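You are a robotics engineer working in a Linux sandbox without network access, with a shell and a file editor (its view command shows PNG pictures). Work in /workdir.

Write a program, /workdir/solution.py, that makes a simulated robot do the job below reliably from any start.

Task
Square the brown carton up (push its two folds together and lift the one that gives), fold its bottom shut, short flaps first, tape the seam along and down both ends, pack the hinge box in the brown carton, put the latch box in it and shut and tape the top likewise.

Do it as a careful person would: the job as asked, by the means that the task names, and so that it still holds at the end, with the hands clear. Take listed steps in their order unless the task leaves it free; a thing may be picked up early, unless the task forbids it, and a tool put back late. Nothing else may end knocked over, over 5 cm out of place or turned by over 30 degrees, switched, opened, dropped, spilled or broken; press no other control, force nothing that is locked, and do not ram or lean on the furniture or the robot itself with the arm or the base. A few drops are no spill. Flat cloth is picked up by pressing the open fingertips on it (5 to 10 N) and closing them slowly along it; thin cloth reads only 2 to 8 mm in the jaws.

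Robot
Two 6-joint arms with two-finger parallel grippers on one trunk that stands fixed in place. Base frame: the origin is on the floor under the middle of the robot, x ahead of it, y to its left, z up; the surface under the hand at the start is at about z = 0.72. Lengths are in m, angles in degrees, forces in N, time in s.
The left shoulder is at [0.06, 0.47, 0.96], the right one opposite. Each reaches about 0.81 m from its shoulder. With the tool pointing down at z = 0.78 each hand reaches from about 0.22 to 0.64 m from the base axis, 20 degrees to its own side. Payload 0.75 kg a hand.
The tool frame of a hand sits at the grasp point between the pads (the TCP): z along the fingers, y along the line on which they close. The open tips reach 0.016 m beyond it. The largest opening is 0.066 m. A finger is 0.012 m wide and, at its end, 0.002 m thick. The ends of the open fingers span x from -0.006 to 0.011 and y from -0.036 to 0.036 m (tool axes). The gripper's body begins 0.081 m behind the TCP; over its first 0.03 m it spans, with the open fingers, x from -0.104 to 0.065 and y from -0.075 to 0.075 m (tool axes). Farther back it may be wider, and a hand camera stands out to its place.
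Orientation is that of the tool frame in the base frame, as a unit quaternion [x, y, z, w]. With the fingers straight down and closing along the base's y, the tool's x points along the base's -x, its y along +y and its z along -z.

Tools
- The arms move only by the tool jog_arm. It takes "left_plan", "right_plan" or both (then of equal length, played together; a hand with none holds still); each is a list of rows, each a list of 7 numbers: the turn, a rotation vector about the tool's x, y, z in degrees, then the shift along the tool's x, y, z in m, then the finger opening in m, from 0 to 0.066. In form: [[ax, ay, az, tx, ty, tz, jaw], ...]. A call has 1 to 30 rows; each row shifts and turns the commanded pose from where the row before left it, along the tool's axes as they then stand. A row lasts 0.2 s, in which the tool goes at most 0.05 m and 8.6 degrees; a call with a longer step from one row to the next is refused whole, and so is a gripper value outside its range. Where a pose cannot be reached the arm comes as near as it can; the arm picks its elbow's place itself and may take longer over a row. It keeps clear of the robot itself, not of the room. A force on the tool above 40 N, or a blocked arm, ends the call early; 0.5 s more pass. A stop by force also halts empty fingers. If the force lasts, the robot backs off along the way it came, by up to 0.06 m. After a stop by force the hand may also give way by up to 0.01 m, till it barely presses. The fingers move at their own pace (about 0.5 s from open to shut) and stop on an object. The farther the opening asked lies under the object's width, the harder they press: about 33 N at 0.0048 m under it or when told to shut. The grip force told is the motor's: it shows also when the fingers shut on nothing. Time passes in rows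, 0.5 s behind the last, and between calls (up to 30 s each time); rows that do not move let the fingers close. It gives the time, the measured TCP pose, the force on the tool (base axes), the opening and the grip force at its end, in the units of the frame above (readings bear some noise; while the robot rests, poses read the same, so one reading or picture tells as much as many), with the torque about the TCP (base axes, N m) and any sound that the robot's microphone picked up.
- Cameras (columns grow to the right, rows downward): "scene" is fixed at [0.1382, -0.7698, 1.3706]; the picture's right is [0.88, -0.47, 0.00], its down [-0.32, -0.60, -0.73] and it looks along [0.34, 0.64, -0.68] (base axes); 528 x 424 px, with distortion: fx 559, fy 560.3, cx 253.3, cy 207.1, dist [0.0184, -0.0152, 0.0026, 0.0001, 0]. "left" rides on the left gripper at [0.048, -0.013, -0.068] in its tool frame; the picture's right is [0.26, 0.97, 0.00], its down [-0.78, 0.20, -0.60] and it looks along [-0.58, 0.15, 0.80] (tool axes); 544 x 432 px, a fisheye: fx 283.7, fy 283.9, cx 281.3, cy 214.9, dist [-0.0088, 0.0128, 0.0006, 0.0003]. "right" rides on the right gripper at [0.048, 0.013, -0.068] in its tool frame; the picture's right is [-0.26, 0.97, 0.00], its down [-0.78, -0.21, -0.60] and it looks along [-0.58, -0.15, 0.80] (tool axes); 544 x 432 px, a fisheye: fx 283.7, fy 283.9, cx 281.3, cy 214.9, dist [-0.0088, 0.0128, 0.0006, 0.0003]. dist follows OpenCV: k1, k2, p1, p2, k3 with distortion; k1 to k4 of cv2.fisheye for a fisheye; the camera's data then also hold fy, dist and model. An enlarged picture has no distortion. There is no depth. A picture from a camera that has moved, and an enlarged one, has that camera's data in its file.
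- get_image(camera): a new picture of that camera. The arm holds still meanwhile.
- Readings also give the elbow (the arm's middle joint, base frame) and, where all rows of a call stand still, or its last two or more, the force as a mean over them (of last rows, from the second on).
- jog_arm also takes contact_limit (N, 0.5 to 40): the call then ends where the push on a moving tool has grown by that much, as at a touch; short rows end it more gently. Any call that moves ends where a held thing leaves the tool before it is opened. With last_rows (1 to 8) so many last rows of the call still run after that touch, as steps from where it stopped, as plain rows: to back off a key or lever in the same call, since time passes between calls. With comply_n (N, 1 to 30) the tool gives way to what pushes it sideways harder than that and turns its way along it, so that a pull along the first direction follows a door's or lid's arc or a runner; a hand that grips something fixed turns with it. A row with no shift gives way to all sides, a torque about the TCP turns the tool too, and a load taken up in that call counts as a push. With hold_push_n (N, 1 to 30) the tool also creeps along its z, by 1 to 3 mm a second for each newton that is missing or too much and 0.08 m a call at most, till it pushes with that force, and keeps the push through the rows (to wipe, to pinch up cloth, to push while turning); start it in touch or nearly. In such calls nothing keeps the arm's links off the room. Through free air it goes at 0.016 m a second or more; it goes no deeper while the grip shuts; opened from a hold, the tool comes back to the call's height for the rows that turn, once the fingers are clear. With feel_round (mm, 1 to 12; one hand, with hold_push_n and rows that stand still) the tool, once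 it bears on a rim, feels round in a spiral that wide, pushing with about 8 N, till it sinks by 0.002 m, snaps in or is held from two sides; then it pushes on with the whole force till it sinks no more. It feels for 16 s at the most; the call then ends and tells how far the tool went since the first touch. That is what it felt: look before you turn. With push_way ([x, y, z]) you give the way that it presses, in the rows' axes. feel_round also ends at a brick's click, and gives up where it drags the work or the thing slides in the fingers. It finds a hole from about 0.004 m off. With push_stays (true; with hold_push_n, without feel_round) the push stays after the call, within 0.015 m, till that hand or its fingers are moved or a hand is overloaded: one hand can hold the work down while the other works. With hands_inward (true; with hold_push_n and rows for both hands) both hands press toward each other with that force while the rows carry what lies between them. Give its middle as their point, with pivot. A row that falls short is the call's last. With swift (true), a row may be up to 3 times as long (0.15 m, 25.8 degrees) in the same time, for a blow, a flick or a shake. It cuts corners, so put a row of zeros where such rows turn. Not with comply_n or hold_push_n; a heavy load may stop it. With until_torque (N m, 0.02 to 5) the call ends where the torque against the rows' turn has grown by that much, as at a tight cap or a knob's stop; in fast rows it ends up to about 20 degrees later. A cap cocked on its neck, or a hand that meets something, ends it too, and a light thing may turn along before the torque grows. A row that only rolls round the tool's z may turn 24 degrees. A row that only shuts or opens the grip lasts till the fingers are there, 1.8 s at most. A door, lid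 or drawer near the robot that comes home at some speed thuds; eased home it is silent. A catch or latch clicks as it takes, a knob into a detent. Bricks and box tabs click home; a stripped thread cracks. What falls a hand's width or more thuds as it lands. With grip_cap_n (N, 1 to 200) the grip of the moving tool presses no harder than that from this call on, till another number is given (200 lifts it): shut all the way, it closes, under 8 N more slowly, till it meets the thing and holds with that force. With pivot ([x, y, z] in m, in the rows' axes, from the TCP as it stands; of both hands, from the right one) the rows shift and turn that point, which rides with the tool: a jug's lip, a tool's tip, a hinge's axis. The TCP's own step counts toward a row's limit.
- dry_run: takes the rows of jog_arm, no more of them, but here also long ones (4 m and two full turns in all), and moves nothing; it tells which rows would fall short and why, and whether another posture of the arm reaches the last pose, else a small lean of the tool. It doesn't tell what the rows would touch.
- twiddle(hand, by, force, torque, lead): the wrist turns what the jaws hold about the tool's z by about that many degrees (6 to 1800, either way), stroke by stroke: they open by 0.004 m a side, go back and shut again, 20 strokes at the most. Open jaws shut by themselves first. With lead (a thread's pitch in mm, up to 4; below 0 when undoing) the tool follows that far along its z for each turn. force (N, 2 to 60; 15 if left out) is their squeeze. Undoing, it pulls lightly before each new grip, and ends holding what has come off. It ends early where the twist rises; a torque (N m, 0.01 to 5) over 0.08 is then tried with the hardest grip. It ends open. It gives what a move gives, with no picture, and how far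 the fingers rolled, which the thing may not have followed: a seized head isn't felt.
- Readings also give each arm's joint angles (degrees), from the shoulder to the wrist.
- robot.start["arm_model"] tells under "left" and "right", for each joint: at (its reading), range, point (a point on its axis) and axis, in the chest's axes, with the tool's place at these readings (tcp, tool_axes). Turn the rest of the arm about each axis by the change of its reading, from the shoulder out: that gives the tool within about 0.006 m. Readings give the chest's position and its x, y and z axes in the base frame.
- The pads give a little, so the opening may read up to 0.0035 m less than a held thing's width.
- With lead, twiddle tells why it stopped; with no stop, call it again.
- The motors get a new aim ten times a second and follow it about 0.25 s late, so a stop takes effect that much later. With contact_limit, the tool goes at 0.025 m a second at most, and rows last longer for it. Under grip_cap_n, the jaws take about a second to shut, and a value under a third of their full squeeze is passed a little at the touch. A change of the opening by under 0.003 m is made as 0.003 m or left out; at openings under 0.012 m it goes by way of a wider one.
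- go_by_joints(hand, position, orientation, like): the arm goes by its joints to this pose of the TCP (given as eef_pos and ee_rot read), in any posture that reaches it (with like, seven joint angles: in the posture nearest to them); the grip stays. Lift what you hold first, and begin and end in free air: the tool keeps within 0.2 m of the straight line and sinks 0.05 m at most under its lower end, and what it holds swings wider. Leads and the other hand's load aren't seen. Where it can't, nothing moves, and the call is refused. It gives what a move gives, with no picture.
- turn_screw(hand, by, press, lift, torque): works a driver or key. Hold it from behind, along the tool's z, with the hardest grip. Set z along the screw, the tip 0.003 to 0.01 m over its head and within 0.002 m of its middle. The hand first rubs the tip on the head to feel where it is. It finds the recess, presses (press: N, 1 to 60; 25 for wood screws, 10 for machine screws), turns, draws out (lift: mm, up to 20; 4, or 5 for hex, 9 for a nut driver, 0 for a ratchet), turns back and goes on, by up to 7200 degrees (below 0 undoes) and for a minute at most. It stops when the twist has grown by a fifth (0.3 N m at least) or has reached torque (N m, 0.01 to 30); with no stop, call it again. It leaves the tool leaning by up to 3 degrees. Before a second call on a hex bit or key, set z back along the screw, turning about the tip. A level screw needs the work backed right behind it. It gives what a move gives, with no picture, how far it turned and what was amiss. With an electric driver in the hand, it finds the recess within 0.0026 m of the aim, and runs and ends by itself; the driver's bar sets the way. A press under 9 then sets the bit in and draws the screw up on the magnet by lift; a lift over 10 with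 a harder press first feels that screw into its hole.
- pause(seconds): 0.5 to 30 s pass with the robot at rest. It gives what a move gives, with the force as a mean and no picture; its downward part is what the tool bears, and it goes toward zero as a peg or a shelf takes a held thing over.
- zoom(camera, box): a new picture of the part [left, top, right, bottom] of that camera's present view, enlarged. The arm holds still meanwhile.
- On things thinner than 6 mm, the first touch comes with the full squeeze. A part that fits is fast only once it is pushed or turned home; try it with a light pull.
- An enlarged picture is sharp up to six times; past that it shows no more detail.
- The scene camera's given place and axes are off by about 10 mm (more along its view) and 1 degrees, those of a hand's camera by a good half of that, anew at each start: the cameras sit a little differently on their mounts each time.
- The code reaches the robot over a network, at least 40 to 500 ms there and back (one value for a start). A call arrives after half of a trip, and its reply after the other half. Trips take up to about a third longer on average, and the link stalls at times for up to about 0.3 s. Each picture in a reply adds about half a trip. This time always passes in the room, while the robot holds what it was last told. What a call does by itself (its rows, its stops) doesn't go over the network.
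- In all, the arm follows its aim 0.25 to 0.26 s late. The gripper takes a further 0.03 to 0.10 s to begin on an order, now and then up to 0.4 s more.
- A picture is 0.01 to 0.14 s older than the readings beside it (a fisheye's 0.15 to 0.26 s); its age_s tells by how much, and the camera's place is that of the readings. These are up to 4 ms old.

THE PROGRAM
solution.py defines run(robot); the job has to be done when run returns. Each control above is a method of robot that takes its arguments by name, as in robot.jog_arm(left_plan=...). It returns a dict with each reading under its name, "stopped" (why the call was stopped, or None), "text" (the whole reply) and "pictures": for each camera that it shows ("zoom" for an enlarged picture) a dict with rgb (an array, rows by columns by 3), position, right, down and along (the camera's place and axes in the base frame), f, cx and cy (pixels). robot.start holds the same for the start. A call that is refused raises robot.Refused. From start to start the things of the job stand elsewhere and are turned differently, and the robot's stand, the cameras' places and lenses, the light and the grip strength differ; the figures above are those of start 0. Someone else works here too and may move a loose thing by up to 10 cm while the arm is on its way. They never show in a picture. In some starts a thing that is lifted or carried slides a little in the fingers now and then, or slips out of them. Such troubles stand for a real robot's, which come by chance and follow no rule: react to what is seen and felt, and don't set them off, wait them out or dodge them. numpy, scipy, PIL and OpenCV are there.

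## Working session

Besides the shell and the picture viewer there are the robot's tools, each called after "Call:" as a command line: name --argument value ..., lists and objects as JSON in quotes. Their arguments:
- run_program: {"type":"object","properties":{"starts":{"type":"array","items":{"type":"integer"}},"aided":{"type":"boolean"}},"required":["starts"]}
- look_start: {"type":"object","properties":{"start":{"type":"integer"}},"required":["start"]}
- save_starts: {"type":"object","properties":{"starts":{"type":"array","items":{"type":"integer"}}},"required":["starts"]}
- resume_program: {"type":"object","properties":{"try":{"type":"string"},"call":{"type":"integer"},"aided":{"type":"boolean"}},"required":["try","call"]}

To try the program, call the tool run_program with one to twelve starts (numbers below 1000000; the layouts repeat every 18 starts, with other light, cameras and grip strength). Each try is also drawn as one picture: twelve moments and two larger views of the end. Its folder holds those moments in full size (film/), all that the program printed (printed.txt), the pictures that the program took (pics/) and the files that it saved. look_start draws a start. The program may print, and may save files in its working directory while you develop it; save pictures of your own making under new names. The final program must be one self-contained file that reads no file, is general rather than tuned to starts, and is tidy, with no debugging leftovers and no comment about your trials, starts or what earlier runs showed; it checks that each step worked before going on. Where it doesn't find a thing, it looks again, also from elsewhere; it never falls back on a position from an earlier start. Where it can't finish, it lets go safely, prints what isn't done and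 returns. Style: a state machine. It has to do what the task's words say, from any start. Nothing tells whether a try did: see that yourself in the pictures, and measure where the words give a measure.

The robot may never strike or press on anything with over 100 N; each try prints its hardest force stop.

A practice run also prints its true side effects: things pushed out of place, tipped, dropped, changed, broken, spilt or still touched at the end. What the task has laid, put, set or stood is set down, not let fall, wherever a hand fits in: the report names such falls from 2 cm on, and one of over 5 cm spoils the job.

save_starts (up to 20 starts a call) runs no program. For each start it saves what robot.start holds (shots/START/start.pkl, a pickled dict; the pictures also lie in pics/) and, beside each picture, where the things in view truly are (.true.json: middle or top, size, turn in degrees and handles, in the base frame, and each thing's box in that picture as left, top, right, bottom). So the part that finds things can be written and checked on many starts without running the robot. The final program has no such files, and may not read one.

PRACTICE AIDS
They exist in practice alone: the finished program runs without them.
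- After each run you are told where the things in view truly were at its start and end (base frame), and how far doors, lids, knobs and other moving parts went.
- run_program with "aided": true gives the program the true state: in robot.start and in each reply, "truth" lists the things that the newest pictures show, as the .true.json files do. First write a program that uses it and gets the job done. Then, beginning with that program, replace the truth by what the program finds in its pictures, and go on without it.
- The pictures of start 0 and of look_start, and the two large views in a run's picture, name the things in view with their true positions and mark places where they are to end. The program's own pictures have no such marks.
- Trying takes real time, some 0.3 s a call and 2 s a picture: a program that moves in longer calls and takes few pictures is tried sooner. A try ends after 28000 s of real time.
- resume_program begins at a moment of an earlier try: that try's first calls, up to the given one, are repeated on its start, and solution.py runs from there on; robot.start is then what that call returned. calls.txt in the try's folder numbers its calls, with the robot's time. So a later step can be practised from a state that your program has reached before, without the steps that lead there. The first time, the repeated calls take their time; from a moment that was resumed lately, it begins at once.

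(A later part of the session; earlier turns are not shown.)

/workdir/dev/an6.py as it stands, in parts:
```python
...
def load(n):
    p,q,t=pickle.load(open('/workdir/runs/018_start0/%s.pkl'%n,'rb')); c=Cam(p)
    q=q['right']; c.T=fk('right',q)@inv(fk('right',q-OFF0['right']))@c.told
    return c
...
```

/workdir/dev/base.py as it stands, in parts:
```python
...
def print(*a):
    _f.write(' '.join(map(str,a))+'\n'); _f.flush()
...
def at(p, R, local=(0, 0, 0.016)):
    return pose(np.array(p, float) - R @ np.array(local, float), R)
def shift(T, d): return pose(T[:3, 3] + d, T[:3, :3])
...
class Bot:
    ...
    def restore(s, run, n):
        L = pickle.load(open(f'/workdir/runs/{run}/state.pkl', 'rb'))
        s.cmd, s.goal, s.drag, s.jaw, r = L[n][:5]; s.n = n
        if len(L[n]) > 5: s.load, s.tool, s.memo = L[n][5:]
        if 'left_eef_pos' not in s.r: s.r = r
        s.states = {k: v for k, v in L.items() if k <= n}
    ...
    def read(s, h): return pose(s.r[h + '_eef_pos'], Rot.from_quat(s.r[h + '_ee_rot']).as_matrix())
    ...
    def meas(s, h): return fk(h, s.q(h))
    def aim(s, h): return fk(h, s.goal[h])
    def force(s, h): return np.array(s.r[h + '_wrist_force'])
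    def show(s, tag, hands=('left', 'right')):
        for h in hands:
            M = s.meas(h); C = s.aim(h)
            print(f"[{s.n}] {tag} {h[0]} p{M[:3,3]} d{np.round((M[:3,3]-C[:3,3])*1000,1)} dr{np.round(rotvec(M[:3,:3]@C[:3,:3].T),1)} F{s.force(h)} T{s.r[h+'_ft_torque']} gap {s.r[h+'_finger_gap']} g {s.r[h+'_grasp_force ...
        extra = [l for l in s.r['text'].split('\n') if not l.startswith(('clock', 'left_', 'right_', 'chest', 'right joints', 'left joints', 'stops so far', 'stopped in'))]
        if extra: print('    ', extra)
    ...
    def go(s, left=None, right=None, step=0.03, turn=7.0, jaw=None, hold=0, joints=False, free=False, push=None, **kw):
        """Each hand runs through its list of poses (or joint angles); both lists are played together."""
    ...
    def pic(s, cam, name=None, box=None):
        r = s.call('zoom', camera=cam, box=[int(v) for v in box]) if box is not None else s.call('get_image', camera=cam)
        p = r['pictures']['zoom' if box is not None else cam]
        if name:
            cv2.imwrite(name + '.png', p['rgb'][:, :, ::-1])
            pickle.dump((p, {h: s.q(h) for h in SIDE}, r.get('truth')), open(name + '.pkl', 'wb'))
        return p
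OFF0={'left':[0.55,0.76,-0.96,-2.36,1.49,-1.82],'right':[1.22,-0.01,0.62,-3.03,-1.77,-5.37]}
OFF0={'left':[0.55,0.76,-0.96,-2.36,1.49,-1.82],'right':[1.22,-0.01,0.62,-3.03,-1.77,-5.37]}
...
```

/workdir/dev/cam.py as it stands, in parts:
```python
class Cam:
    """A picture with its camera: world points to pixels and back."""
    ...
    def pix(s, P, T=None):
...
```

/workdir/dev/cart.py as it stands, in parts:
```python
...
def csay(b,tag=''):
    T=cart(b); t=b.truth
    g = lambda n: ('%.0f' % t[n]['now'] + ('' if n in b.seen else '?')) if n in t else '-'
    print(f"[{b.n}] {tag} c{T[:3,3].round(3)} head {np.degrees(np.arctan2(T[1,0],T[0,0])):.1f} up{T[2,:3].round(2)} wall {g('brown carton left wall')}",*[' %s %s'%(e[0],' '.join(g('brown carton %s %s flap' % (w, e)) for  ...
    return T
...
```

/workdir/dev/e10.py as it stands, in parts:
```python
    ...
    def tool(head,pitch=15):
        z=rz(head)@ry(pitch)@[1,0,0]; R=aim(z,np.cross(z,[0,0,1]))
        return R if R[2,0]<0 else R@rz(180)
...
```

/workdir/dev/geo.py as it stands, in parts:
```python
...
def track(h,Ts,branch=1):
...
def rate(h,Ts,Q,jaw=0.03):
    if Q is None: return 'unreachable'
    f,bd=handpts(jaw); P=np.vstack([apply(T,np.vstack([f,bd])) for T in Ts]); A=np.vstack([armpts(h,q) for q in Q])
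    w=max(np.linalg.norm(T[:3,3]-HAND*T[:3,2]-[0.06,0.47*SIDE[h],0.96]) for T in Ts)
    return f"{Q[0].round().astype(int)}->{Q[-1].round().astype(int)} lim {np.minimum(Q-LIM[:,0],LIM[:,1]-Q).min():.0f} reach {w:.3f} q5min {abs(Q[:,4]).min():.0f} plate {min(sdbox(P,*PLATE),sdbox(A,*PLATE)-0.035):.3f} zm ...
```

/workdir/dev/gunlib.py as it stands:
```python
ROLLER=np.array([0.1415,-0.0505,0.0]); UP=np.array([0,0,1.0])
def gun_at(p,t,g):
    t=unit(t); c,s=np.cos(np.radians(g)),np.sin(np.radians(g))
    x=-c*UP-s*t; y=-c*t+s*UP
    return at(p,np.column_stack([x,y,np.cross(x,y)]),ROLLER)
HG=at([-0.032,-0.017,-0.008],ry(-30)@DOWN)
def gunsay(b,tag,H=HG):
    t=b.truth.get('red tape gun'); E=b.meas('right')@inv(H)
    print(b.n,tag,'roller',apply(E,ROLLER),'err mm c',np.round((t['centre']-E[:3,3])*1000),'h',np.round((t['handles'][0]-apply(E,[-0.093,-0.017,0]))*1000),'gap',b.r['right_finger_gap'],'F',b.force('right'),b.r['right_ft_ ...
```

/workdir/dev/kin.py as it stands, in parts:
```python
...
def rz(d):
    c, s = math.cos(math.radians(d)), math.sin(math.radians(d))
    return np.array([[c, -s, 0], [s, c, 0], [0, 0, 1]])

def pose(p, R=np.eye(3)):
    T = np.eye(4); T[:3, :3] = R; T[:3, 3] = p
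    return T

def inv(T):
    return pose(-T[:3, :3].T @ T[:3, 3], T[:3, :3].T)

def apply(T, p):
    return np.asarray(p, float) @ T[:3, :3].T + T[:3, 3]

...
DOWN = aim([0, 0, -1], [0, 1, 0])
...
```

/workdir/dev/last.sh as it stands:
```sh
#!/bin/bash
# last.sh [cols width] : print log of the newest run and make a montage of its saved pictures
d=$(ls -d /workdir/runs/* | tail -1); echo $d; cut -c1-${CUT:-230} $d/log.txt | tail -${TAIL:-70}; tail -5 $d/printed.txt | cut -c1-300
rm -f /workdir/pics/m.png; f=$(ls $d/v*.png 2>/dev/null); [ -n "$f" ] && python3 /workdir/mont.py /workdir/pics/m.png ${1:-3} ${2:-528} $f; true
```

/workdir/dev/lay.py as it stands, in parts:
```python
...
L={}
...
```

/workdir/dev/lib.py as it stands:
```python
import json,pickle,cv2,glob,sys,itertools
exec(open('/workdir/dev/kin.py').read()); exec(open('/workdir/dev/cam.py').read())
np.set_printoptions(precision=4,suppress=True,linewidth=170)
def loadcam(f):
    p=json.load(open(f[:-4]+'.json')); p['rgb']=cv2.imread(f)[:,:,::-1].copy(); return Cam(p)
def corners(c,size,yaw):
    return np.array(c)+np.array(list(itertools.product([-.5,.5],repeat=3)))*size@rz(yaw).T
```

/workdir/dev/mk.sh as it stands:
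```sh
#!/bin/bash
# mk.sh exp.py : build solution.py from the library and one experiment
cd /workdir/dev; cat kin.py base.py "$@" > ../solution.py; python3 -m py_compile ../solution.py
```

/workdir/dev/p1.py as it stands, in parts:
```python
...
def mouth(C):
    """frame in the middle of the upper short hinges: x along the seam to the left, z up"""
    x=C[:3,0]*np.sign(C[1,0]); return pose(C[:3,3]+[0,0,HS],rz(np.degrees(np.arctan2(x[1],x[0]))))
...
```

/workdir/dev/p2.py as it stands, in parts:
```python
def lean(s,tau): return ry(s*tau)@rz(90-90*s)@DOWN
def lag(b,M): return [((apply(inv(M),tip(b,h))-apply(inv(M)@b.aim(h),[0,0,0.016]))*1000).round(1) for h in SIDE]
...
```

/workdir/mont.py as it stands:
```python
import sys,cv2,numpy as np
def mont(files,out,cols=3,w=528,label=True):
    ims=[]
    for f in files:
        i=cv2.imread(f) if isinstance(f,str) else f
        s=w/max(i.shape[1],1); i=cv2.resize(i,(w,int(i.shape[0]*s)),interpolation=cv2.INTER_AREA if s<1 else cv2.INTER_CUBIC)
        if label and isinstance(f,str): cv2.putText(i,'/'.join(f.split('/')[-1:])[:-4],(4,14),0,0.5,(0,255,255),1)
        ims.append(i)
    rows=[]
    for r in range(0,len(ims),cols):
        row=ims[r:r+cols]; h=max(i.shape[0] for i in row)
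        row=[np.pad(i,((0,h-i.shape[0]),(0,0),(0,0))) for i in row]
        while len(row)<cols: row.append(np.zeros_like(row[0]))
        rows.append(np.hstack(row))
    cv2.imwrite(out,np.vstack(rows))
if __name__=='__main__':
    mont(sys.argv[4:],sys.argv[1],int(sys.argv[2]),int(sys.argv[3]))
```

```bash
cd /workdir; dev/last.sh 2 480
```

```text
/workdir/runs/041_start0
[58] standing c[ 0.328 -0.116  0.841] head 129.0 up[-0. -0. -1.] wall 87  b 0 -0 0 1  t 0 -0 2 1 FL [ 3. -1. -2.] FR [13.  8.  0.]  ['taken']
[60] in c[ 0.328 -0.116  0.841] head 129.0 up[-0. -0. -1.] wall 87  b 0 -0 0 1  t 0 -0 2 1 FL [ 11. -21.   0.] FR [1. 0. 4.]  
[61] spread c[ 0.324 -0.12   0.841] head 124.2 up[-0.  0. -1.] wall 98  b 0 -0 -46 -41  t 0 -0 1 0 FL [  0. -14.   5.] FR [13. 10.  4.]  
[ 1.7 14.7 -1.4] [ 1.4 -1.6 -0.9]
[62] held c[ 0.324 -0.12   0.841] head 124.1 up[-0.  0. -1.] wall 98  b 0 -0 -47 -44  t 0 -0 1 0 FL [ -0. -11.   3.] FR [10.  9.  2.]  
[63] off c[ 0.328 -0.119  0.841] head 123.9 up[-0.  0. -1.] wall 96  b 0 -0 -24 -23  t 0 -0 -0 1 FL [-10.  18.  -6.] FR [ 0.  2. -7.]  
[64] standing c[ 0.328 -0.119  0.841] head 123.9 up[-0.  0. -1.] wall 96  b 0 -0 -24 -23  t 0 -0 -0 1 FL [-10.  18.  -6.] FR [ 0.  2. -7.]  
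[65] pre l p[0.2439 0.0063 0.9499] d[ 0.3 -1.  -0.1] dr[-0.2 -0.8  0.2] F[-1.3 -1.5  4.2] T[0.33, 0.01, 0.12] gap 0.0 g 26.0 q[  73.   10.  109.  -28.   25. -141.] 
[65] pre r p[ 0.4125 -0.2432  0.9469] d[-0.5  1.9 -3. ] dr[0.5 0.4 0. ] F[ 1.1 -0.5  4.7] T[-0.06, 0.18, 0.15] gap 0.0 g 22.8 q[16. 22. 92. 38. 84. 61.] 
[66] short 90 c[ 0.331 -0.122  0.841] head 122.9 up[-0.  0. -1.] wall 92  b 103 95 -24 -23  t 0 -0 0 1 FL [-7. 13.  4.] FR [ 3. -1.  7.]  
[  3.2   1.  -13.3] [-4.1  2.1 -6.8]
[67] short 145 c[ 0.33  -0.118  0.841] head 122.5 up[-0.  0. -1.] wall 91  b 144 143 -24 -23  t 0 -0 -0 2 FL [ 3. -0. 11.] FR [ 0.  7. 15.]  
[-0.7 -4.  -7.6] [-0.1  2.5 -5.6]
[68] held c[ 0.33  -0.118  0.841] head 122.4 up[-0.  0. -1.] wall 91  b 144 144 -24 -23  t 0 -0 -0 2 FL [ 3. -3. 12.] FR [ 1.  8. 14.]  
[-0.6 -3.9 -7.7] [-0.1  2.1 -6.2]
[69] back c[ 0.329 -0.118  0.841] head 122.4 up[ 0.  0. -1.] wall 91  b 86 85 -24 -23  t 0 -0 0 1 FL [  6. -16.  -2.] FR [-0.  2. -6.]  
[70] off c[ 0.329 -0.118  0.841] head 122.4 up[ 0.  0. -1.] wall 91  b 86 85 -24 -23  t 0 -0 0 1 FL [  4. -10.  -3.] FR [ 0.  1. -5.]  
[71] standing c[ 0.329 -0.118  0.841] head 122.4 up[ 0.  0. -1.] wall 91  b 86 85 -24 -23  t 0 -0 0 1 FL [  4. -10.  -3.] FR [ 0.  1. -5.]  
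[73] pre l p[ 0.4396 -0.0391  0.9373] d[ 2.6  0.7 -2.4] dr[0.1 0.3 0.3] F[ 2.2 -1.4  5.4] T[0.16, 0.17, -0.26] gap 0.0 g 25.5 q[44. 37. 71. 50. 42. 79.] 
[73] pre r p[ 0.2274 -0.1937  0.9436] d[-1.3 -0.7  0.6] dr[-0.1 -0.3  0.3] F[0.4 0.1 4.2] T[0.02, 0.13, 0.28] gap 0.0 g 22.5 q[ 35. -14. 144.  70.  44.  29.] 
[74] long 25 c[ 0.329 -0.118  0.841] head 125.7 up[ 0.  0. -1.] wall 89  b 86 86 22 22  t 0 -0 2 1 FL [ 16. -10.  -0.] FR [-12.  -5.   1.]  
[ 1.1 -5.6 -7.3] [-0.5  0.4 -0.5]
[75] long 60 c[ 0.329 -0.117  0.841] head 125.9 up[-0.  0. -1.] wall 90  b 88 88 62 71  t 0 -0 1 1 FL [ 6. -2.  9.] FR [-10.  -3.   7.]  
[  0.7  -0.4 -11.5] [-0.  -1.3 -4.2]
[76] long 91 c[ 0.327 -0.118  0.841] head 126.0 up[-0.  0. -1.] wall 90  b 97 97 91 91  t 0 -0 3 -0 FL [ 1.  5. 27.] FR [-9. -7. 16.]  
[ 0.3 -0.5 -3.8] [-0.4  0.3 -2.9]
[79] back c[ 0.328 -0.118  0.841] head 126.1 up[-0.  0. -1.] wall 90  b 88 88 52 53  t 0 -0 2 0 FL [-1. -2. -6.] FR [ 8.  4. -2.]  
[80] off c[ 0.328 -0.118  0.841] head 126.1 up[-0.  0. -1.] wall 90  b 88 88 52 53  t 0 -0 2 0 FL [  8. -11.  -2.] FR [ 1.  1. -7.]  
[81]  c[ 0.328 -0.118  0.841] head 126.1 up[-0.  0. -1.] wall 90  b 88 88 52 53  t 0 -0 2 0 FL [  8. -11.  -2.] FR [ 1.  1. -7.]  
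```

```bash
cd /workdir/dev; python3 - <<'E'
from lay import L
print(L[0].get('red tape gun'))
E
sed -i 's/^HG=.*/HG=at([-0.030,-0.017,-0.010], ry(-45)@DOWN@rz(180))/' gunlib.py
cat >> gunlib.py <<'E'
E_=0.12525
def gun_true(b):
    t=b.truth['red tape gun']; return pose(t['centre'],rz(t['yaw']))
def take_gun(b,G):
    T=G@HG; pre=T@pose([0,0,-0.07])
    b.go(right=[shift(pre,[0,0,0.08])],joints=True,jaw={'right':0.06},free=True); b.show('pre',['right'])
    b.go(right=[pre,T],step=0.015); b.show('at',['right'])
    b.go(jaw={'right':0.0},hold=4); b.show('shut',['right'])
    b.tool['right']=apply(inv(HG),[0.02,0,0])
    b.go(right=shift(T,[0,0,0.02]),push={'right':[0,0,4]},step=0.005)
    b.go(right=shift(T,[0,0,0.15]),step=0.015); b.show('up',['right'])
def roller(M,x,z,g,y=0): return M@gun_at([x,y,z],[1,0,0],g)@HG
def hold_pose(x,z,tau=48): return at([x,0,z+0.0085*np.sin(np.radians(tau))],lean(1,tau),[0.0025,0,0.016])
E
cat > x3.py <<'E'
from geo import *
exec(open('p1.py').read()); exec(open('p2.py').read()); exec(open('gunlib.py').read())
from lay import L
M=pose([0.328,-0.118,0.8835],rz(126))
t=L[0]['red tape gun']; G=pose(t['centre'],rz(t['yaw']))
Ts=[shift(G@HG@pose([0,0,-0.07]),[0,0,0.08]),G@HG,shift(G@HG,[0,0,0.15])]; print(rate('right',Ts,track('right',Ts)))
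Ts=[roller(M,*p) for p in [(-E_-0.05,-0.02,-35),(-E_,-0.04,-35),(-E_,0,-20),(-0.11,0.017,0),(0.03,0.017,20),(0.11,0.017,35),(E_,0,50),(E_,-0.04,56)]]; Q=track('right',Ts); print(rate('right',Ts,Q)); print(Q.round())
Ts=[M@hold_pose(0.085,z) for z in (0.08,0.005)]; print(rate('left',Ts,track('left',Ts)))
E
python3 x3.py
```

```text
NoneTraceback (most recent call last):
  File "/workdir/dev/x3.py", line 5, in <module>
    t=L[0]['red tape gun']; G=pose(t['centre'],rz(t['yaw']))
      ~~~~^^^^^^^^^^^^^^^^
KeyError: 'red tape gun'
```

```bash
cd /workdir/dev; python3 - <<'E'
from lay import L
for s in range(18): print(s,[ (n,t['centre'],t['yaw']) for n,t in L[s].items() if 'gun' in n])
print(L[0].keys())
E
grep -l "gunsay\|tape gun" *.py; cat e9.py | head -30; grep -h "tape gun" ../runs/*/log.txt | head -3
```

```text
0 []
1 [('red tape gun', [0.385, -0.468, 0.749], 16.0)]
2 [('red tape gun', [0.501, -0.4, 0.749], 3.0)]
3 [('red tape gun', [0.422, -0.61, 0.749], -9.0)]
4 []
5 [('red tape gun', [0.404, -0.556, 0.749], 10.0)]
6 [('red tape gun', [0.454, -0.606, 0.749], 10.0)]
7 []
8 []
9 []
10 []
11 [('red tape gun', [0.377, -0.516, 0.749], 36.0)]
12 [('red tape gun', [0.453, -0.624, 0.749], 22.0)]
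13 [('red tape gun', [0.368, -0.624, 0.749], -2.0)]
14 [('red tape gun', [0.502, -0.526, 0.749], 20.0)]
15 []
16 []
17 []
dict_keys(['brown carton', 'hinge box', 'brown carton inside', 'latch box', 'brown carton left wall', 'brown carton left top flap', 'brown carton left bottom flap', 'brown carton front top flap', 'brown carton front bottom flap', 'brown carton back wall', 'brown carton back top flap', 'brown carton back bottom flap', 'brown carton right wall', 'brown carton right top flap', 'brown carton right bottom flap', 'leaflet'])
e6.py
e7.py
e8.py
e9.py
gunlib.py
x3.py
def run(robot):
    b = Bot(robot,OFF0); b.restore('021_start0',17); b.pic('scene')
    t=unit([-0.5,0.87,0]); P0=np.array([0.42,-0.35,0.732+0.012-0.004])
    box=[130,170,400,386]
    for d in (0.01,0.02,0.04,0.07,0.1,0.13):
        b.go(right=gun_at(P0+d*t,t,30)@HG,step=0.005); gunsay(b,'roll%g'%d)
        if d in(0.04,0.13): b.pic('scene','v%d'%(d*100),box=box) if 0 else b.pic('scene','v0%02d'%(d*100),box=box)
    P=P0+0.13*t
    for g in (10,-10,-25,-35,-42):
        b.go(right=gun_at(P,t,g)@HG,step=0.01,turn=3); gunsay(b,'tilt%g'%g)
        if g in (-10,-35,-42): b.pic('scene','v1%02d'%abs(g),box=box)
    for dz in (0.01,0.02,0.04):
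        b.go(right=gun_at(P+[0,0,dz],t,-42)@HG,step=0.005); gunsay(b,'lift%g'%dz)
    b.pic('scene','v2',box=box); b.carton(); print([ (k,v) for k,v in b.truth.items() if 'carton' not in k and 'box' not in k])
{'name': 'red tape gun', 'centre': [0.354, -0.556, 0.749], 'size': [0.307, 0.125, 0.058], 'yaw': 10.0, 'tilt': 0, 'foot_top_z': [0.72, 0.778], 'handles': [[0.265, -0.589, 0.749]]}
[('red tape gun', {'name': 'red tape gun', 'centre': [0.362, -0.267, 0.893], 'size': [0.307, 0.125, 0.058], 'yaw': 145.0, 'tilt': 88, 'foot_top_z': [0.734, 1.051], 'handles': [[0.36, -0.256, 0.987]]})]
```

```bash
cd /workdir/dev; sed -i "s/^t=L\[0\].*; G=pose(t\['centre'\],rz(t\['yaw'\]))/G=pose([0.354,-0.556,0.749],rz(10))/" x3.py; python3 x3.py
cat > x1.py <<'E'
def zoomat(b,name,p,half=70):
    c=Cam(b.robot.start['pictures']['scene'] if 'scene' in b.robot.start.get('pictures',{}) else b.pic('scene')); u=c.pix(p)
    u=np.clip(u,[half,half*0.8],[528-half,424-half*0.8]); b.pic('scene',name,box=[u[0]-half,u[1]-half*0.8,u[0]+half,u[1]+half*0.8])
def run(robot):
    b=Bot(robot,OFF0); b.restore('041_start0',81); b.pic('scene'); M=mouth(csay(b,'start'))
    b.go(left=[shift(M@hold_pose(0.085,0.07),[0,0,0.04]),M@hold_pose(0.085,0.065)],right=[shift(b.aim('right'),[0,-0.1,0.05])],joints=True,jaw={'left':0.056},free=True)
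    b.go(left=M@hold_pose(0.085,0.009),step=0.01,push={'left':[0,0,-14]}); csay(b,'hold'); print(lag(b,M))
    take_gun(b,pose([0.354,-0.556,0.749],rz(10)))
    b.go(right=[roller(M,-E_-0.07,0.02,-30)],joints=True,step=0.02); b.show('near',['right'])
    b.go(right=[roller(M,-E_-0.03,-0.045,-35)],step=0.01); b.pic('scene','v1'); gunsay(b,'pre'); csay(b)
    zoomat(b,'v2',apply(M,[-E_-0.03,0,-0.03]),50); b.pic('right','v3'); b.pic('left','v4')
E
./mk.sh cam.py cart.py p1.py p2.py gunlib.py x1.py
```

```text
[-64 -14 159  69  47  50]->[-49 -15 154  72  40  64] lim 19 reach 0.196 q5min 40 plate -0.018 zmin 0.735
[ -7  11 106  62  62 -59]->[ 97  54  43 -65  97  36] lim 16 reach 0.583 q5min 37 plate 0.105 zmin 0.935
[[ -7.  11. 106.  62.  62. -59.]
 [ -1.   7. 115.  67.  54. -63.]
 [  9.  -6. 113.  48.  46. -44.]
 [ 33. -14. 112.   4.  37.  -5.]
 [ 76.   2.  96. -47.  62.  47.]
 [ 91.  26.  67. -55.  83.  45.]
 [ 96.  45.  47. -63.  95.  36.]
 [ 97.  54.  43. -65.  97.  36.]]
[  72   15  100  -36   23 -134]->[  72   22  105  -64   15 -104] lim 41 reach 0.435 q5min 15 plate 0.053 zmin 0.883
```

Call:
resume_program --try "041_start0" --call 81 --aided true

```text
start 0: the program ran to its end; ended at 214 s after 15 calls; force stops 0; side effects: pk carton back bottom is still touched; pk carton front bottom is still touched; picture: runs/042_start0/film.png
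truly, at the start (base frame, m): brown carton middle [0.32, -0.135, 0.722], turned -90.0 degrees; hinge box middle [0.394, 0.201, 0.734], turned -170.0 degrees; brown carton inside top [0.28, -0.135, 0.798], turned -90.0 degrees; latch box middle [0.444, 0.1, 0.737], turned 175.0 degrees; brown carton left wall middle [0.32, -0.1, 0.728], turned to 2.0 degrees (shut 90.0, open 0.0); brown carton left top flap middle [0.4, -0.1, 0.728], turned to 0.0 degrees (shut 90.0, open 0.0); brown carton left bottom flap middle [0.24, -0.1, 0.728], turned to 0.0 degrees (shut 90.0, open 0.0); brown carton front top flap middle [0.404, -0.135, 0.722], turned to 0.0 degrees (shut 90.0, open 0.0); brown carton front bottom flap middle [0.236, -0.135, 0.722], turned to 0.0 degrees (shut 90.0, open 0.0); brown carton back wall middle [0.32, -0.285, 0.731], turned to 178.0 degrees (shut 90.0, open 0.0); brown carton back top flap middle [0.404, -0.285, 0.731], turned to 0.0 degrees (shut 90.0, open 0.0); brown carton back bottom flap middle [0.236, -0.285, 0.731], turned to 0.0 degrees (shut 90.0, open 0.0); brown carton right wall middle [0.32, -0.32, 0.724], turned to 2.0 degrees (shut 90.0, open 0.0); brown carton right top flap middle [0.4, -0.32, 0.724], turned to -0.0 degrees (shut 90.0, open 0.0); brown carton right bottom flap middle [0.24, -0.32, 0.724], turned to -0.0 degrees (shut 90.0, open 0.0); leaflet middle [0.699, -0.21, 0.853], turned -90.0 degrees
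truly, at the end (base frame, m): brown carton middle [0.267, -0.162, 0.841], turned -54.0 degrees; hinge box middle [0.33, 0.357, 0.734], turned -180.0 degrees; brown carton inside top [0.329, -0.117, 0.881], turned -54.0 degrees; latch box middle [0.468, 0.355, 0.737], turned -180.0 degrees; brown carton left bottom flap middle [0.285, -0.057, 0.883], turned to 90.1 degrees (shut 90.0, open 0.0); brown carton left wall middle [0.263, -0.026, 0.841], turned to 90.2 degrees (shut 90.0, open 0.0); brown carton front bottom flap middle [0.297, -0.14, 0.887], turned to 90.3 degrees (shut 90.0, open 0.0); brown carton back bottom flap middle [0.359, -0.094, 0.887], turned to 90.3 degrees (shut 90.0, open 0.0); brown carton back wall middle [0.39, -0.071, 0.841], turned to 89.8 degrees (shut 90.0, open 0.0); brown carton left top flap middle [0.263, -0.026, 0.761], turned to 0.0 degrees (shut 90.0, open 0.0); brown carton right bottom flap middle [0.372, -0.176, 0.883], turned to 90.1 degrees (shut 90.0, open 0.0); brown carton front top flap middle [0.267, -0.162, 0.758], turned to 1.1 degrees (shut 90.0, open 0.0); brown carton right wall middle [0.394, -0.207, 0.841], turned to 90.2 degrees (shut 90.0, open 0.0); brown carton right top flap middle [0.394, -0.207, 0.762], turned to -0.0 degrees (shut 90.0, open 0.0); red tape gun middle [0.354, -0.556, 0.749], turned 10.0 degrees; leaflet middle [0.699, -0.21, 0.853], turned -90.0 degrees
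truly, parts that move: brown carton left wall turns from 90 (shut) to 0 (open) degrees: 2 at the start, 2 to 98.3 on the way, 90.2 at the end; brown carton left top flap turns from 90 (shut) to 0 (open) degrees: 0 at the start, 0 to 0 on the way, 0 at the end; brown carton left bottom flap turns from 90 (shut) to 0 (open) degrees: 0 at the start, 0 to 144 on the way, 90.1 at the end; brown carton front top flap turns from 90 (shut) to 0 (open) degrees: 0 at the start, -0.3 to 2.8 on the way, 1.1 at the end; brown carton front bottom flap turns from 90 (shut) to 0 (open) degrees: 0 at the start, -46.8 to 90.8 on the way, 90.3 at the end; brown carton back wall turns from 90 (shut) to 0 (open) degrees: 178 at the start, 81.7 to 178 on the way, 89.8 at the end; brown carton back top flap turns from 90 (shut) to 0 (open) degrees: 0 at the start, -0.1 to 1.6 on the way, 0.9 at the end; brown carton back bottom flap turns from 90 (shut) to 0 (open) degrees: 0 at the start, -44.3 to 90.8 on the way, 90.3 at the end
```

```bash
cd /workdir; dev/last.sh 2 528
```

```text
/workdir/runs/042_start0
[82] start c[ 0.328 -0.118  0.841] head 126.1 up[-0.  0. -1.] wall 90  b 88 88 52 53  t 0 -0 2 0 FL [  8. -12.  -2.] FR [ 0.  3. -8.]  ['taken']
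[85] hold c[ 0.329 -0.116  0.841] head 126.1 up[-0.  0. -1.] wall 90  b 90 90 90 90  t 0 -0 1 1 FL [-2. -0. 20.] FR [ 2.  0. -6.]  
[array([-0.2,  0.7, -7.5]), array([-1.2,  0.3,  0.3])]
[86] pre r p[ 0.27   -0.585   0.8792] d[ 2.4  3.5 -0.6] dr[ 0.8 -0.4  0.3] F[ 3.1 -7.6 -3.2] T[0.15, -0.1, 0.26] gap 0.0601 g 0.0 q[-64. -14. 159.  70.  47.  50.] 
[87] at r p[ 0.267  -0.588   0.8422] d[-49.2  -8.1  91.9] dr[ 0.3 -0.3 -0.1] F[ 1.4 -0.8  5.7] T[0.13, -0.2, 0.2] gap 0.0601 g 0.0 q[-65.  -2. 161.  83.  44.  31.] 
     ["right hand out of reach, approached as far as the arm can: row 3 (row 3: the arm would meet the robot's body; short by 0.003 m and 0.0 degrees)"]
[88] shut r p[ 0.2664 -0.5869  0.8409] d[-49.9  -7.   90.6] dr[ 0.4 -0.2 -0.3] F[-0.3  1.5  2.8] T[0.02, -0.08, -0.03] gap 0.0 g 26.0 q[-65.  -2. 161.  84.  44.  30.] 
[90] up r p[ 0.2684 -0.5896  0.9971] d[-47.8  -9.7  96.8] dr[ 2.  -0.8 -1.1] F[ 2.3 -1.8 -6.8] T[-0.17, -0.06, -0.19] gap 0.0 g 25.8 q[-65. -34. 145.  50.  66.  86.] 
[91] near r p[ 0.4615 -0.383   1.1495] d[-50.9  -9.6 104.6] dr[ 1.9 -0.4 -0.5] F[-6.9  0.5 -4.1] T[0.07, -0.08, -0.13] gap 0.0 g 25.5 q[-10.  -5.  95.  53.  76. -39.] 
93 pre roller [ 0.3679 -0.2481  0.9417] err mm c [ -86. -206. -277.] h [-198. -205. -362.] gap 0.0 F [ 4.3 -2.1  3.4] [-0.01, 0.18, 0.25]  
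[93]  c[ 0.329 -0.116  0.841] head 126.1 up[-0.  0. -1.] wall 90  b 90 90 90 90  t 0 -0 1 1 FL [-2.  2. 21.] FR [ 4. -2.  3.]  
```

View /workdir/pics/m.png

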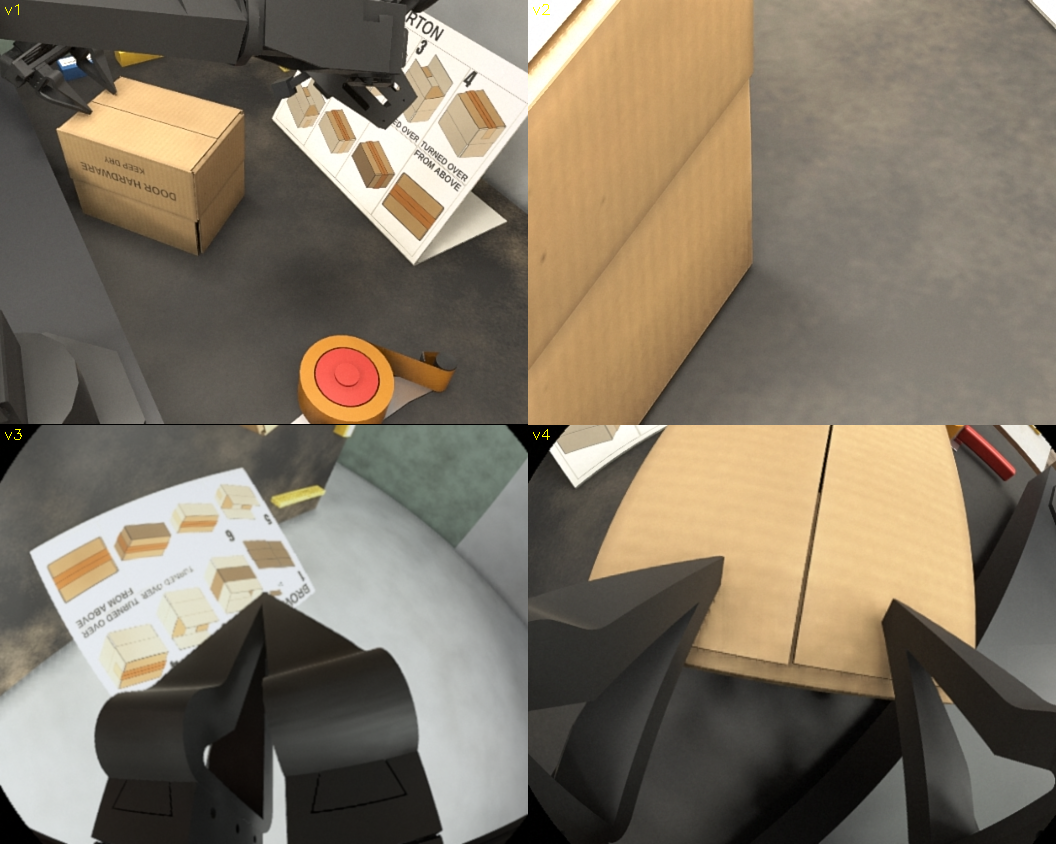

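```bash
cd /workdir/dev; python3 - <<'E'
s=open('gunlib.py').read()
s=s.replace("""    T=G@HG; pre=T@pose([0,0,-0.07])
    b.go(right=[shift(pre,[0,0,0.08])],joints=True,jaw={'right':0.06},free=True); b.show('pre',['right'])
    b.go(right=[pre,T],step=0.015); b.show('at',['right'])""","""    T=G@HG; pre=G@shift(HG,[-0.02,0,0.06])
    b.go(right=[shift(pre,[0,0,0.10])],joints=True,jaw={'right':0.06},free=True); b.show('pre',['right'])
    b.go(right=[pre,G@shift(HG,[-0.012,0,0.012]),T],step=0.015); b.show('at',['right'])""")
s+='''
HV=at([-0.045,-0.017,-0.012],DOWN)
def slide_gun(b,G,G2):
    b.go(right=shift(G@HV,[0,0,0.16]),joints=True,jaw={'right':0.06},free=True); b.show('pre',['right'])
    b.go(right=G@HV,step=0.02); b.go(jaw={'right':0.0},hold=4); b.show('shut',['right'])
    b.go(right=[shift(G@HV,[0,0,0.002]),shift(G2@HV,[0,0,0.002]),G2@HV],step=0.008)
    b.go(jaw={'right':0.06},hold=3); b.go(right=shift(G2@HV,[0,0,0.16])); b.pic('right','v0'); print(b.truth['red tape gun'])
'''
open('gunlib.py','w').write(s)
E
cat > x1.py <<'E'
def zoomat(b,name,p,half=70):
    if 'cam' not in b.memo: b.memo['cam']={k:v for k,v in b.pic('scene').items() if k!='rgb'}
    u=Cam(b.memo['cam']).pix(p)
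    u=np.clip(u,[half,half*0.8],[528-half,424-half*0.8]); b.pic('scene',name,box=[u[0]-half,u[1]-half*0.8,u[0]+half,u[1]+half*0.8])
E
cat x1.py >> gunlib.py
cat > x1.py <<'E'
def run(robot):
    b=Bot(robot,OFF0); b.restore('042_start0',85); b.pic('scene'); M=mouth(csay(b,'start'))
    slide_gun(b,pose([0.354,-0.556,0.749],rz(10)),pose([0.43,-0.54,0.749],rz(10)))
    take_gun(b,gun_true(b))
    b.go(right=[roller(M,-E_-0.07,0.02,-30)],joints=True,step=0.02); b.show('near',['right'])
    b.go(right=[roller(M,-E_-0.03,-0.045,-35)],step=0.01); b.pic('scene','v1'); gunsay(b,'pre'); csay(b)
    zoomat(b,'v2',apply(M,[-E_-0.03,0,-0.03]),50); b.pic('right','v3')
E
./mk.sh cam.py cart.py p1.py p2.py gunlib.py x1.py
```

```text
(no output)
```

Call:
resume_program --try "042_start0" --call 85 --aided true

```text
start 0: the program ran to its end; ended at 233 s after 19 calls; force stops 0; side effects: pk carton back bottom is still touched; pk carton front bottom is still touched; pk gun is still touched; picture: runs/043_start0/film.png
truly, at the start (base frame, m): brown carton middle [0.32, -0.135, 0.722], turned -90.0 degrees; hinge box middle [0.394, 0.201, 0.734], turned -170.0 degrees; brown carton inside top [0.28, -0.135, 0.798], turned -90.0 degrees; latch box middle [0.444, 0.1, 0.737], turned 175.0 degrees; brown carton left wall middle [0.32, -0.1, 0.728], turned to 2.0 degrees (shut 90.0, open 0.0); brown carton left top flap middle [0.4, -0.1, 0.728], turned to 0.0 degrees (shut 90.0, open 0.0); brown carton left bottom flap middle [0.24, -0.1, 0.728], turned to 0.0 degrees (shut 90.0, open 0.0); brown carton front top flap middle [0.404, -0.135, 0.722], turned to 0.0 degrees (shut 90.0, open 0.0); brown carton front bottom flap middle [0.236, -0.135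, 0.722], turned to 0.0 degrees (shut 90.0, open 0.0); brown carton back wall middle [0.32, -0.285, 0.731], turned to 178.0 degrees (shut 90.0, open 0.0); brown carton back top flap middle [0.404, -0.285, 0.731], turned to 0.0 degrees (shut 90.0, open 0.0); brown carton back bottom flap middle [0.236, -0.285, 0.731], turned to 0.0 degrees (shut 90.0, open 0.0); brown carton right wall middle [0.32, -0.32, 0.724], turned to 2.0 degrees (shut 90.0, open 0.0); brown carton right top flap middle [0.4, -0.32, 0.724], turned to -0.0 degrees (shut 90.0, open 0.0); brown carton right bottom flap middle [0.24, -0.32, 0.724], turned to -0.0 degrees (shut 90.0, open 0.0); leaflet middle [0.699, -0.21, 0.853], turned -90.0 degrees
truly, at the end (base frame, m): brown carton middle [0.267, -0.162, 0.841], turned -54.0 degrees; hinge box middle [0.33, 0.357, 0.734], turned -180.0 degrees; brown carton inside top [0.329, -0.117, 0.881], turned -54.0 degrees; latch box middle [0.468, 0.355, 0.737], turned -180.0 degrees; brown carton left bottom flap middle [0.285, -0.057, 0.883], turned to 90.1 degrees (shut 90.0, open 0.0); brown carton left wall middle [0.263, -0.026, 0.841], turned to 90.2 degrees (shut 90.0, open 0.0); red tape gun middle [0.493, -0.341, 0.927], turned 123.0 degrees; brown carton back bottom flap middle [0.359, -0.094, 0.887], turned to 90.3 degrees (shut 90.0, open 0.0); brown carton front bottom flap middle [0.297, -0.14, 0.887], turned to 90.3 degrees (shut 90.0, open 0.0); brown carton back wall middle [0.39, -0.071, 0.841], turned to 89.8 degrees (shut 90.0, open 0.0); brown carton right bottom flap middle [0.372, -0.176, 0.883], turned to 90.1 degrees (shut 90.0, open 0.0); brown carton front top flap middle [0.267, -0.162, 0.758], turned to 1.1 degrees (shut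 90.0, open 0.0); brown carton right wall middle [0.394, -0.207, 0.841], turned to 90.2 degrees (shut 90.0, open 0.0); brown carton right top flap middle [0.394, -0.207, 0.762], turned to -0.0 degrees (shut 90.0, open 0.0); leaflet middle [0.699, -0.21, 0.853], turned -90.0 degrees
truly, parts that move: brown carton left wall turns from 90 (shut) to 0 (open) degrees: 2 at the start, 2 to 90.4 on the way, 90.2 at the end; brown carton left top flap turns from 90 (shut) to 0 (open) degrees: 0 at the start, 0 to 0 on the way, 0 at the end; brown carton left bottom flap turns from 90 (shut) to 0 (open) degrees: 0 at the start, 0 to 90.1 on the way, 90.1 at the end; brown carton front top flap turns from 90 (shut) to 0 (open) degrees: 0 at the start, 0 to 1.9 on the way, 1.1 at the end; brown carton front bottom flap turns from 90 (shut) to 0 (open) degrees: 0 at the start, 0 to 90.3 on the way, 90.3 at the end; brown carton back wall turns from 90 (shut) to 0 (open) degrees: 178 at the start, 89.6 to 178 on the way, 89.8 at the end; brown carton back top flap turns from 90 (shut) to 0 (open) degrees: 0 at the start, 0 to 0.9 on the way, 0.9 at the end; brown carton back bottom flap turns from 90 (shut) to 0 (open) degrees: 0 at the start, 0 to 90.3 on the way, 90.3 at the end
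```

```bash
cd /workdir; dev/last.sh 2 528
```

```text
/workdir/runs/043_start0
[86] start c[ 0.328 -0.117  0.841] head 126.1 up[-0. -0. -1.] wall 90  b 90 90 90 90  t - -0 1 1 FL [-2. -0. 20.] FR [ 2.  2. -6.]  
[87] pre r p[ 0.3141 -0.5786  0.9107] d[ 1.4  2.  -2.3] dr[ 0.7  0.3 -0.4] F[1.2 0.9 4. ] T[0.19, 0.25, -0.05] gap 0.0601 g 0.0 q[-23.  -7. 128.   1.  59. -33.] 
[89] shut r p[ 0.3125 -0.5804  0.7511] d[-0.1  0.1 -1.9] dr[ 0.  -0.1  0.5] F[ 1.  -2.9 10.9] T[0.35, 0.52, -0.01] gap 0.0217 g 33.2 q[-24.  19. 137.   0.  24. -34.] 
{'name': 'red tape gun', 'centre': [0.431, -0.54, 0.749], 'size': [0.307, 0.125, 0.058], 'yaw': 9.0, 'tilt': 0, 'foot_top_z': [0.72, 0.778], 'handles': [[0.342, -0.572, 0.749]]}
[94] pre r p[ 0.3717 -0.5642  0.9106] d[-1.4  2.2  0.2] dr[ 0.4 -0.2  0.6] F[ 6.9 -6.  -4.1] T[0.11, -0.06, 0.27] gap 0.0597 g 0.1 q[-35. -11. 147.  76.  31.  72.] 
[95] at r p[ 0.3943 -0.5635  0.7516] d[ 1.5 -0.2  1.3] dr[ 0.1 -0.2 -0.1] F[-2.7  1.1  7.6] T[-0.05, 0.35, 0.0] gap 0.0597 g 0.1 q[-31.  30. 145. 137.  41.   5.] 
[96] shut r p[ 0.3955 -0.5642  0.7517] d[ 2.7 -1.   1.4] dr[-0.1 -0.5  0. ] F[-3.8  0.1  5.5] T[0.06, -0.18, 0.14] gap 0.0217 g 33.2 q[-31.  30. 145. 137.  42.   4.] 
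[98] up r p[ 0.3941 -0.5633  0.8998] d[ 1.2 -0.1 -0.5] dr[-0.4 -0.  -0.2] F[  0.9  -1.1 -10.9] T[-0.22, 0.28, -0.14] gap 0.0217 g 33.2 q[-30.  -7. 145.  82.  27.  68.] 
[99] near r p[ 0.5132 -0.3743  1.0441] d[-0.3 -1.9 -0.7] dr[-0.7 -0.1 -0.2] F[-11.8   1.5  -7.3] T[0.01, -0.14, -0.26] gap 0.0217 g 32.5 q[ -6.   7.  99.  55.  63. -51.] 
101 pre roller [ 0.4199 -0.2466  0.8364] err mm c [1. 3. 2.] h [-2.  1.  2.] gap 0.0217 F [ 0.3 -1.   0.5] [-0.04, 0.09, 0.27]  
[101]  c[ 0.328 -0.117  0.841] head 126.1 up[-0. -0. -1.] wall 90  b 90 90 90 90  t - -0 1 1? FL [-1.  2. 21.] FR [ 0. -1.  0.]  
```

View /workdir/pics/m.png

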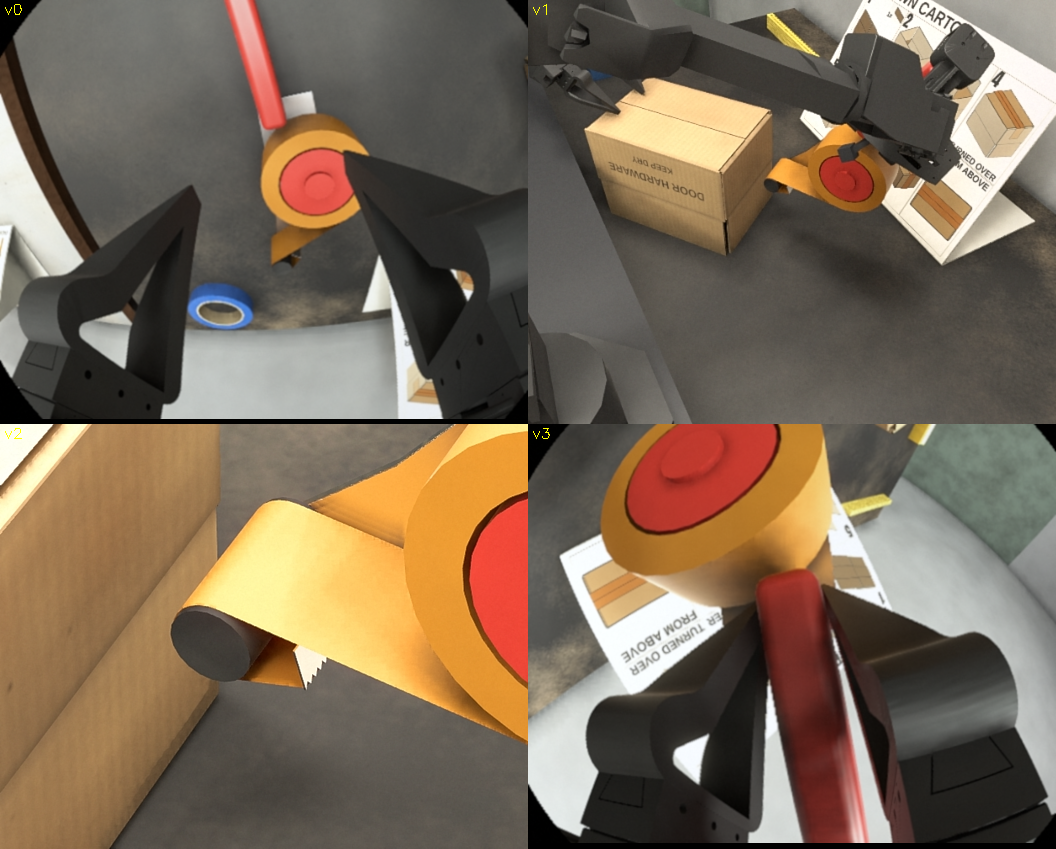

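```bash
cd /workdir/dev; cat >> gunlib.py <<'E'
def rsay(b,M,tag):
    t=b.truth.get('red tape gun'); E=b.meas('right')@inv(HG); W=b.aim('right')@inv(HG)
    print(b.n,tag,'roller',(apply(inv(M)@E,ROLLER)*1000).round(1),'want',(apply(inv(M)@W,ROLLER)*1000).round(1),'err c',np.round((t['centre']-E[:3,3])*1000@M[:3,:3]),'h',np.round((t['handles'][0]-apply(E,[-0.093,-0.017,0]))*1000@M[:3,:3]),'gap',b.r['right_finger_gap'],'F',(b.force('right')@M[:3,:3]).round(1),'red tape gun' in b.seen); csay(b,'   ')
def roll(b,M,pts,F,**k):
    b.tool['right']=apply(inv(HG),ROLLER)
    b.go(right=[roller(M,*p) for p in pts],push={'right':M[:3,:3]@np.array(F,float)},**{'step':0.006,'turn':4,**k})
E
cat > x1.py <<'E'
def run(robot):
    b=Bot(robot,OFF0); b.restore('043_start0',101); b.pic('scene'); M=mouth(csay(b,'start'))
    b.load['right']=np.zeros(3)
    roll(b,M,[(-E_,-0.035,-35)],[3,0,0]); rsay(b,M,'wall')
    zoomat(b,'v1',apply(M,[-E_,0,-0.03]),50)
    roll(b,M,[(-E_,0.0,-25)],[3,0,0]); rsay(b,M,'up')
    zoomat(b,'v2',apply(M,[-E_,0,-0.03]),50)
    roll(b,M,[(-0.122,0.011,-18),(-0.11,0.017,-8),(-0.09,0.017,0)],[1,0,-4]); rsay(b,M,'over')
    zoomat(b,'v3',apply(M,[-E_,0,-0.01]),50)
    roll(b,M,[(0.03,0.017,20)],[1,0,-4]); rsay(b,M,'along')
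    zoomat(b,'v4',apply(M,[-0.04,0,-0.01]),110); print([n for n in b.truth if 'carton' not in n])
E
./mk.sh cam.py cart.py p1.py p2.py gunlib.py x1.py
```

```text
(no output)
```

Call:
resume_program --try "043_start0" --call 101 --aided true

```text
start 0: the program ran to its end; ended at 252 s after 11 calls; force stops 0; side effects: pk carton back bottom is still touched; pk carton front bottom is still touched; pk gun is still touched; picture: runs/044_start0/film.png
truly, at the start (base frame, m): brown carton middle [0.32, -0.135, 0.722], turned -90.0 degrees; hinge box middle [0.394, 0.201, 0.734], turned -170.0 degrees; brown carton inside top [0.28, -0.135, 0.798], turned -90.0 degrees; latch box middle [0.444, 0.1, 0.737], turned 175.0 degrees; brown carton left wall middle [0.32, -0.1, 0.728], turned to 2.0 degrees (shut 90.0, open 0.0); brown carton left top flap middle [0.4, -0.1, 0.728], turned to 0.0 degrees (shut 90.0, open 0.0); brown carton left bottom flap middle [0.24, -0.1, 0.728], turned to 0.0 degrees (shut 90.0, open 0.0); brown carton front top flap middle [0.404, -0.135, 0.722], turned to 0.0 degrees (shut 90.0, open 0.0); brown carton front bottom flap middle [0.236, -0.135, 0.722], turned to 0.0 degrees (shut 90.0, open 0.0); brown carton back wall middle [0.32, -0.285, 0.731], turned to 178.0 degrees (shut 90.0, open 0.0); brown carton back top flap middle [0.404, -0.285, 0.731], turned to 0.0 degrees (shut 90.0, open 0.0); brown carton back bottom flap middle [0.236, -0.285, 0.731], turned to 0.0 degrees (shut 90.0, open 0.0); brown carton right wall middle [0.32, -0.32, 0.724], turned to 2.0 degrees (shut 90.0, open 0.0); brown carton right top flap middle [0.4, -0.32, 0.724], turned to -0.0 degrees (shut 90.0, open 0.0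); brown carton right bottom flap middle [0.24, -0.32, 0.724], turned to -0.0 degrees (shut 90.0, open 0.0); leaflet middle [0.699, -0.21, 0.853], turned -90.0 degrees
truly, at the end (base frame, m): brown carton middle [0.261, -0.157, 0.841], turned -54.0 degrees; hinge box middle [0.33, 0.357, 0.734], turned -180.0 degrees; brown carton inside top [0.323, -0.112, 0.881], turned -54.0 degrees; latch box middle [0.468, 0.355, 0.737], turned -180.0 degrees; brown carton left bottom flap middle [0.28, -0.053, 0.883], turned to 90.7 degrees (shut 90.0, open 0.0); brown carton left wall middle [0.258, -0.022, 0.841], turned to 89.6 degrees (shut 90.0, open 0.0); red tape gun middle [0.312, -0.099, 1.043], turned -77.0 degrees; brown carton front bottom flap middle [0.292, -0.135, 0.887], turned to 90.4 degrees (shut 90.0, open 0.0); brown carton back bottom flap middle [0.355, -0.09, 0.887], turned to 90.4 degrees (shut 90.0, open 0.0); brown carton back wall middle [0.386, -0.068, 0.841], turned to 90.4 degrees (shut 90.0, open 0.0); brown carton left top flap middle [0.258, -0.022, 0.761], turned to 0.0 degrees (shut 90.0, open 0.0); brown carton right bottom flap middle [0.367, -0.172, 0.883], turned to 90.7 degrees (shut 90.0, open 0.0); brown carton front top flap middle [0.262, -0.157, 0.758], turned to 2.2 degrees (shut 90.0, open 0.0); brown carton back top flap middle [0.386, -0.068, 0.758], turned to -0.2 degrees (shut 90.0, open 0.0); brown carton right wall middle [0.389, -0.203, 0.841], turned to 89.6 degrees (shut 90.0, open 0.0); brown carton right top flap middle [0.389, -0.204, 0.761], turned to -0.0 degrees (shut 90.0, open 0.0)
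truly, parts that move: brown carton left wall turns from 90 (shut) to 0 (open) degrees: 2 at the start, 2 to 90.4 on the way, 89.6 at the end; brown carton left top flap turns from 90 (shut) to 0 (open) degrees: 0 at the start, 0 to 0 on the way, 0 at the end; brown carton left bottom flap turns from 90 (shut) to 0 (open) degrees: 0 at the start, 0 to 90.7 on the way, 90.7 at the end; brown carton front top flap turns from 90 (shut) to 0 (open) degrees: 0 at the start, 0 to 2.2 on the way, 2.2 at the end; brown carton front bottom flap turns from 90 (shut) to 0 (open) degrees: 0 at the start, 0 to 90.4 on the way, 90.4 at the end; brown carton back wall turns from 90 (shut) to 0 (open) degrees: 178 at the start, 89.6 to 178 on the way, 90.4 at the end; brown carton back top flap turns from 90 (shut) to 0 (open) degrees: 0 at the start, -0.2 to 0.9 on the way, -0.2 at the end; brown carton back bottom flap turns from 90 (shut) to 0 (open) degrees: 0 at the start, 0 to 90.4 on the way, 90.4 at the end
```

```bash
cd /workdir; dev/last.sh 2 528
```

```text
/workdir/runs/044_start0
[102] start c[ 0.328 -0.117  0.841] head 126.1 up[-0.  0. -1.] wall 90  b 90 90 90 90  t - -0 1 1 FL [-2.  2. 21.] FR [ 0. -0. -0.]  ['taken']
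103 wall roller [-126.9    5.5  -45.8] want [-125.3   -0.   -35. ] err c [ 2. -3.  1.] h [ 2. -0.  2.] gap 0.0217 F [-10.3  -9.4  -7.5] True
[103]     c[ 0.328 -0.117  0.841] head 126.1 up[-0.  0. -1.] wall 90  b 90 90 90 90  t - -0 1 1 FL [-2.  1. 21.] FR [14. -3. -8.]  
106 up roller [-126.7    6.   -10.3] want [-125.2    0.     0. ] err c [ 1. -3.  2.] h [ 3. -1.  2.] gap 0.0217 F [-5.  -4.1 -9.4] True
[106]     c[ 0.328 -0.117  0.841] head 126.1 up[-0.  0. -1.] wall 90  b 90 90 90 90  t - -0 1 1 FL [-2.  2. 20.] FR [ 6. -2. -9.]  
108 over roller [-111.5    7.6   -2.5] want [-90.   0.  17.] err c [ 1. -4.  2.] h [ 8. -1.  0.] gap 0.0224 F [ -7.1  -0.6 -10.2] True
[108]     c[ 0.326 -0.114  0.844] head 126.1 up[-0.03  0.   -1.  ] wall 90  b 90 90 90 90  t - -0 1 1 FL [-1.  2. 23.] FR [  5.  -5. -10.]  ['heard: rip']
111 along roller [18.7  2.1  6.4] want [30.  0. 17.] err c [-3.  4.  3.] h [ 12. -15. -11.] gap 0.0255 F [-7.7  7.1 -0.5] True
[111]     c[ 0.324 -0.113  0.841] head 125.7 up[-0.  0. -1.] wall 90  b 91 91 90 90  t - -0 2 -0 FL [-3.  2. 21.] FR [ -1. -10.  -0.]  
['hinge box', 'latch box', 'red tape gun', 'leaflet']
```

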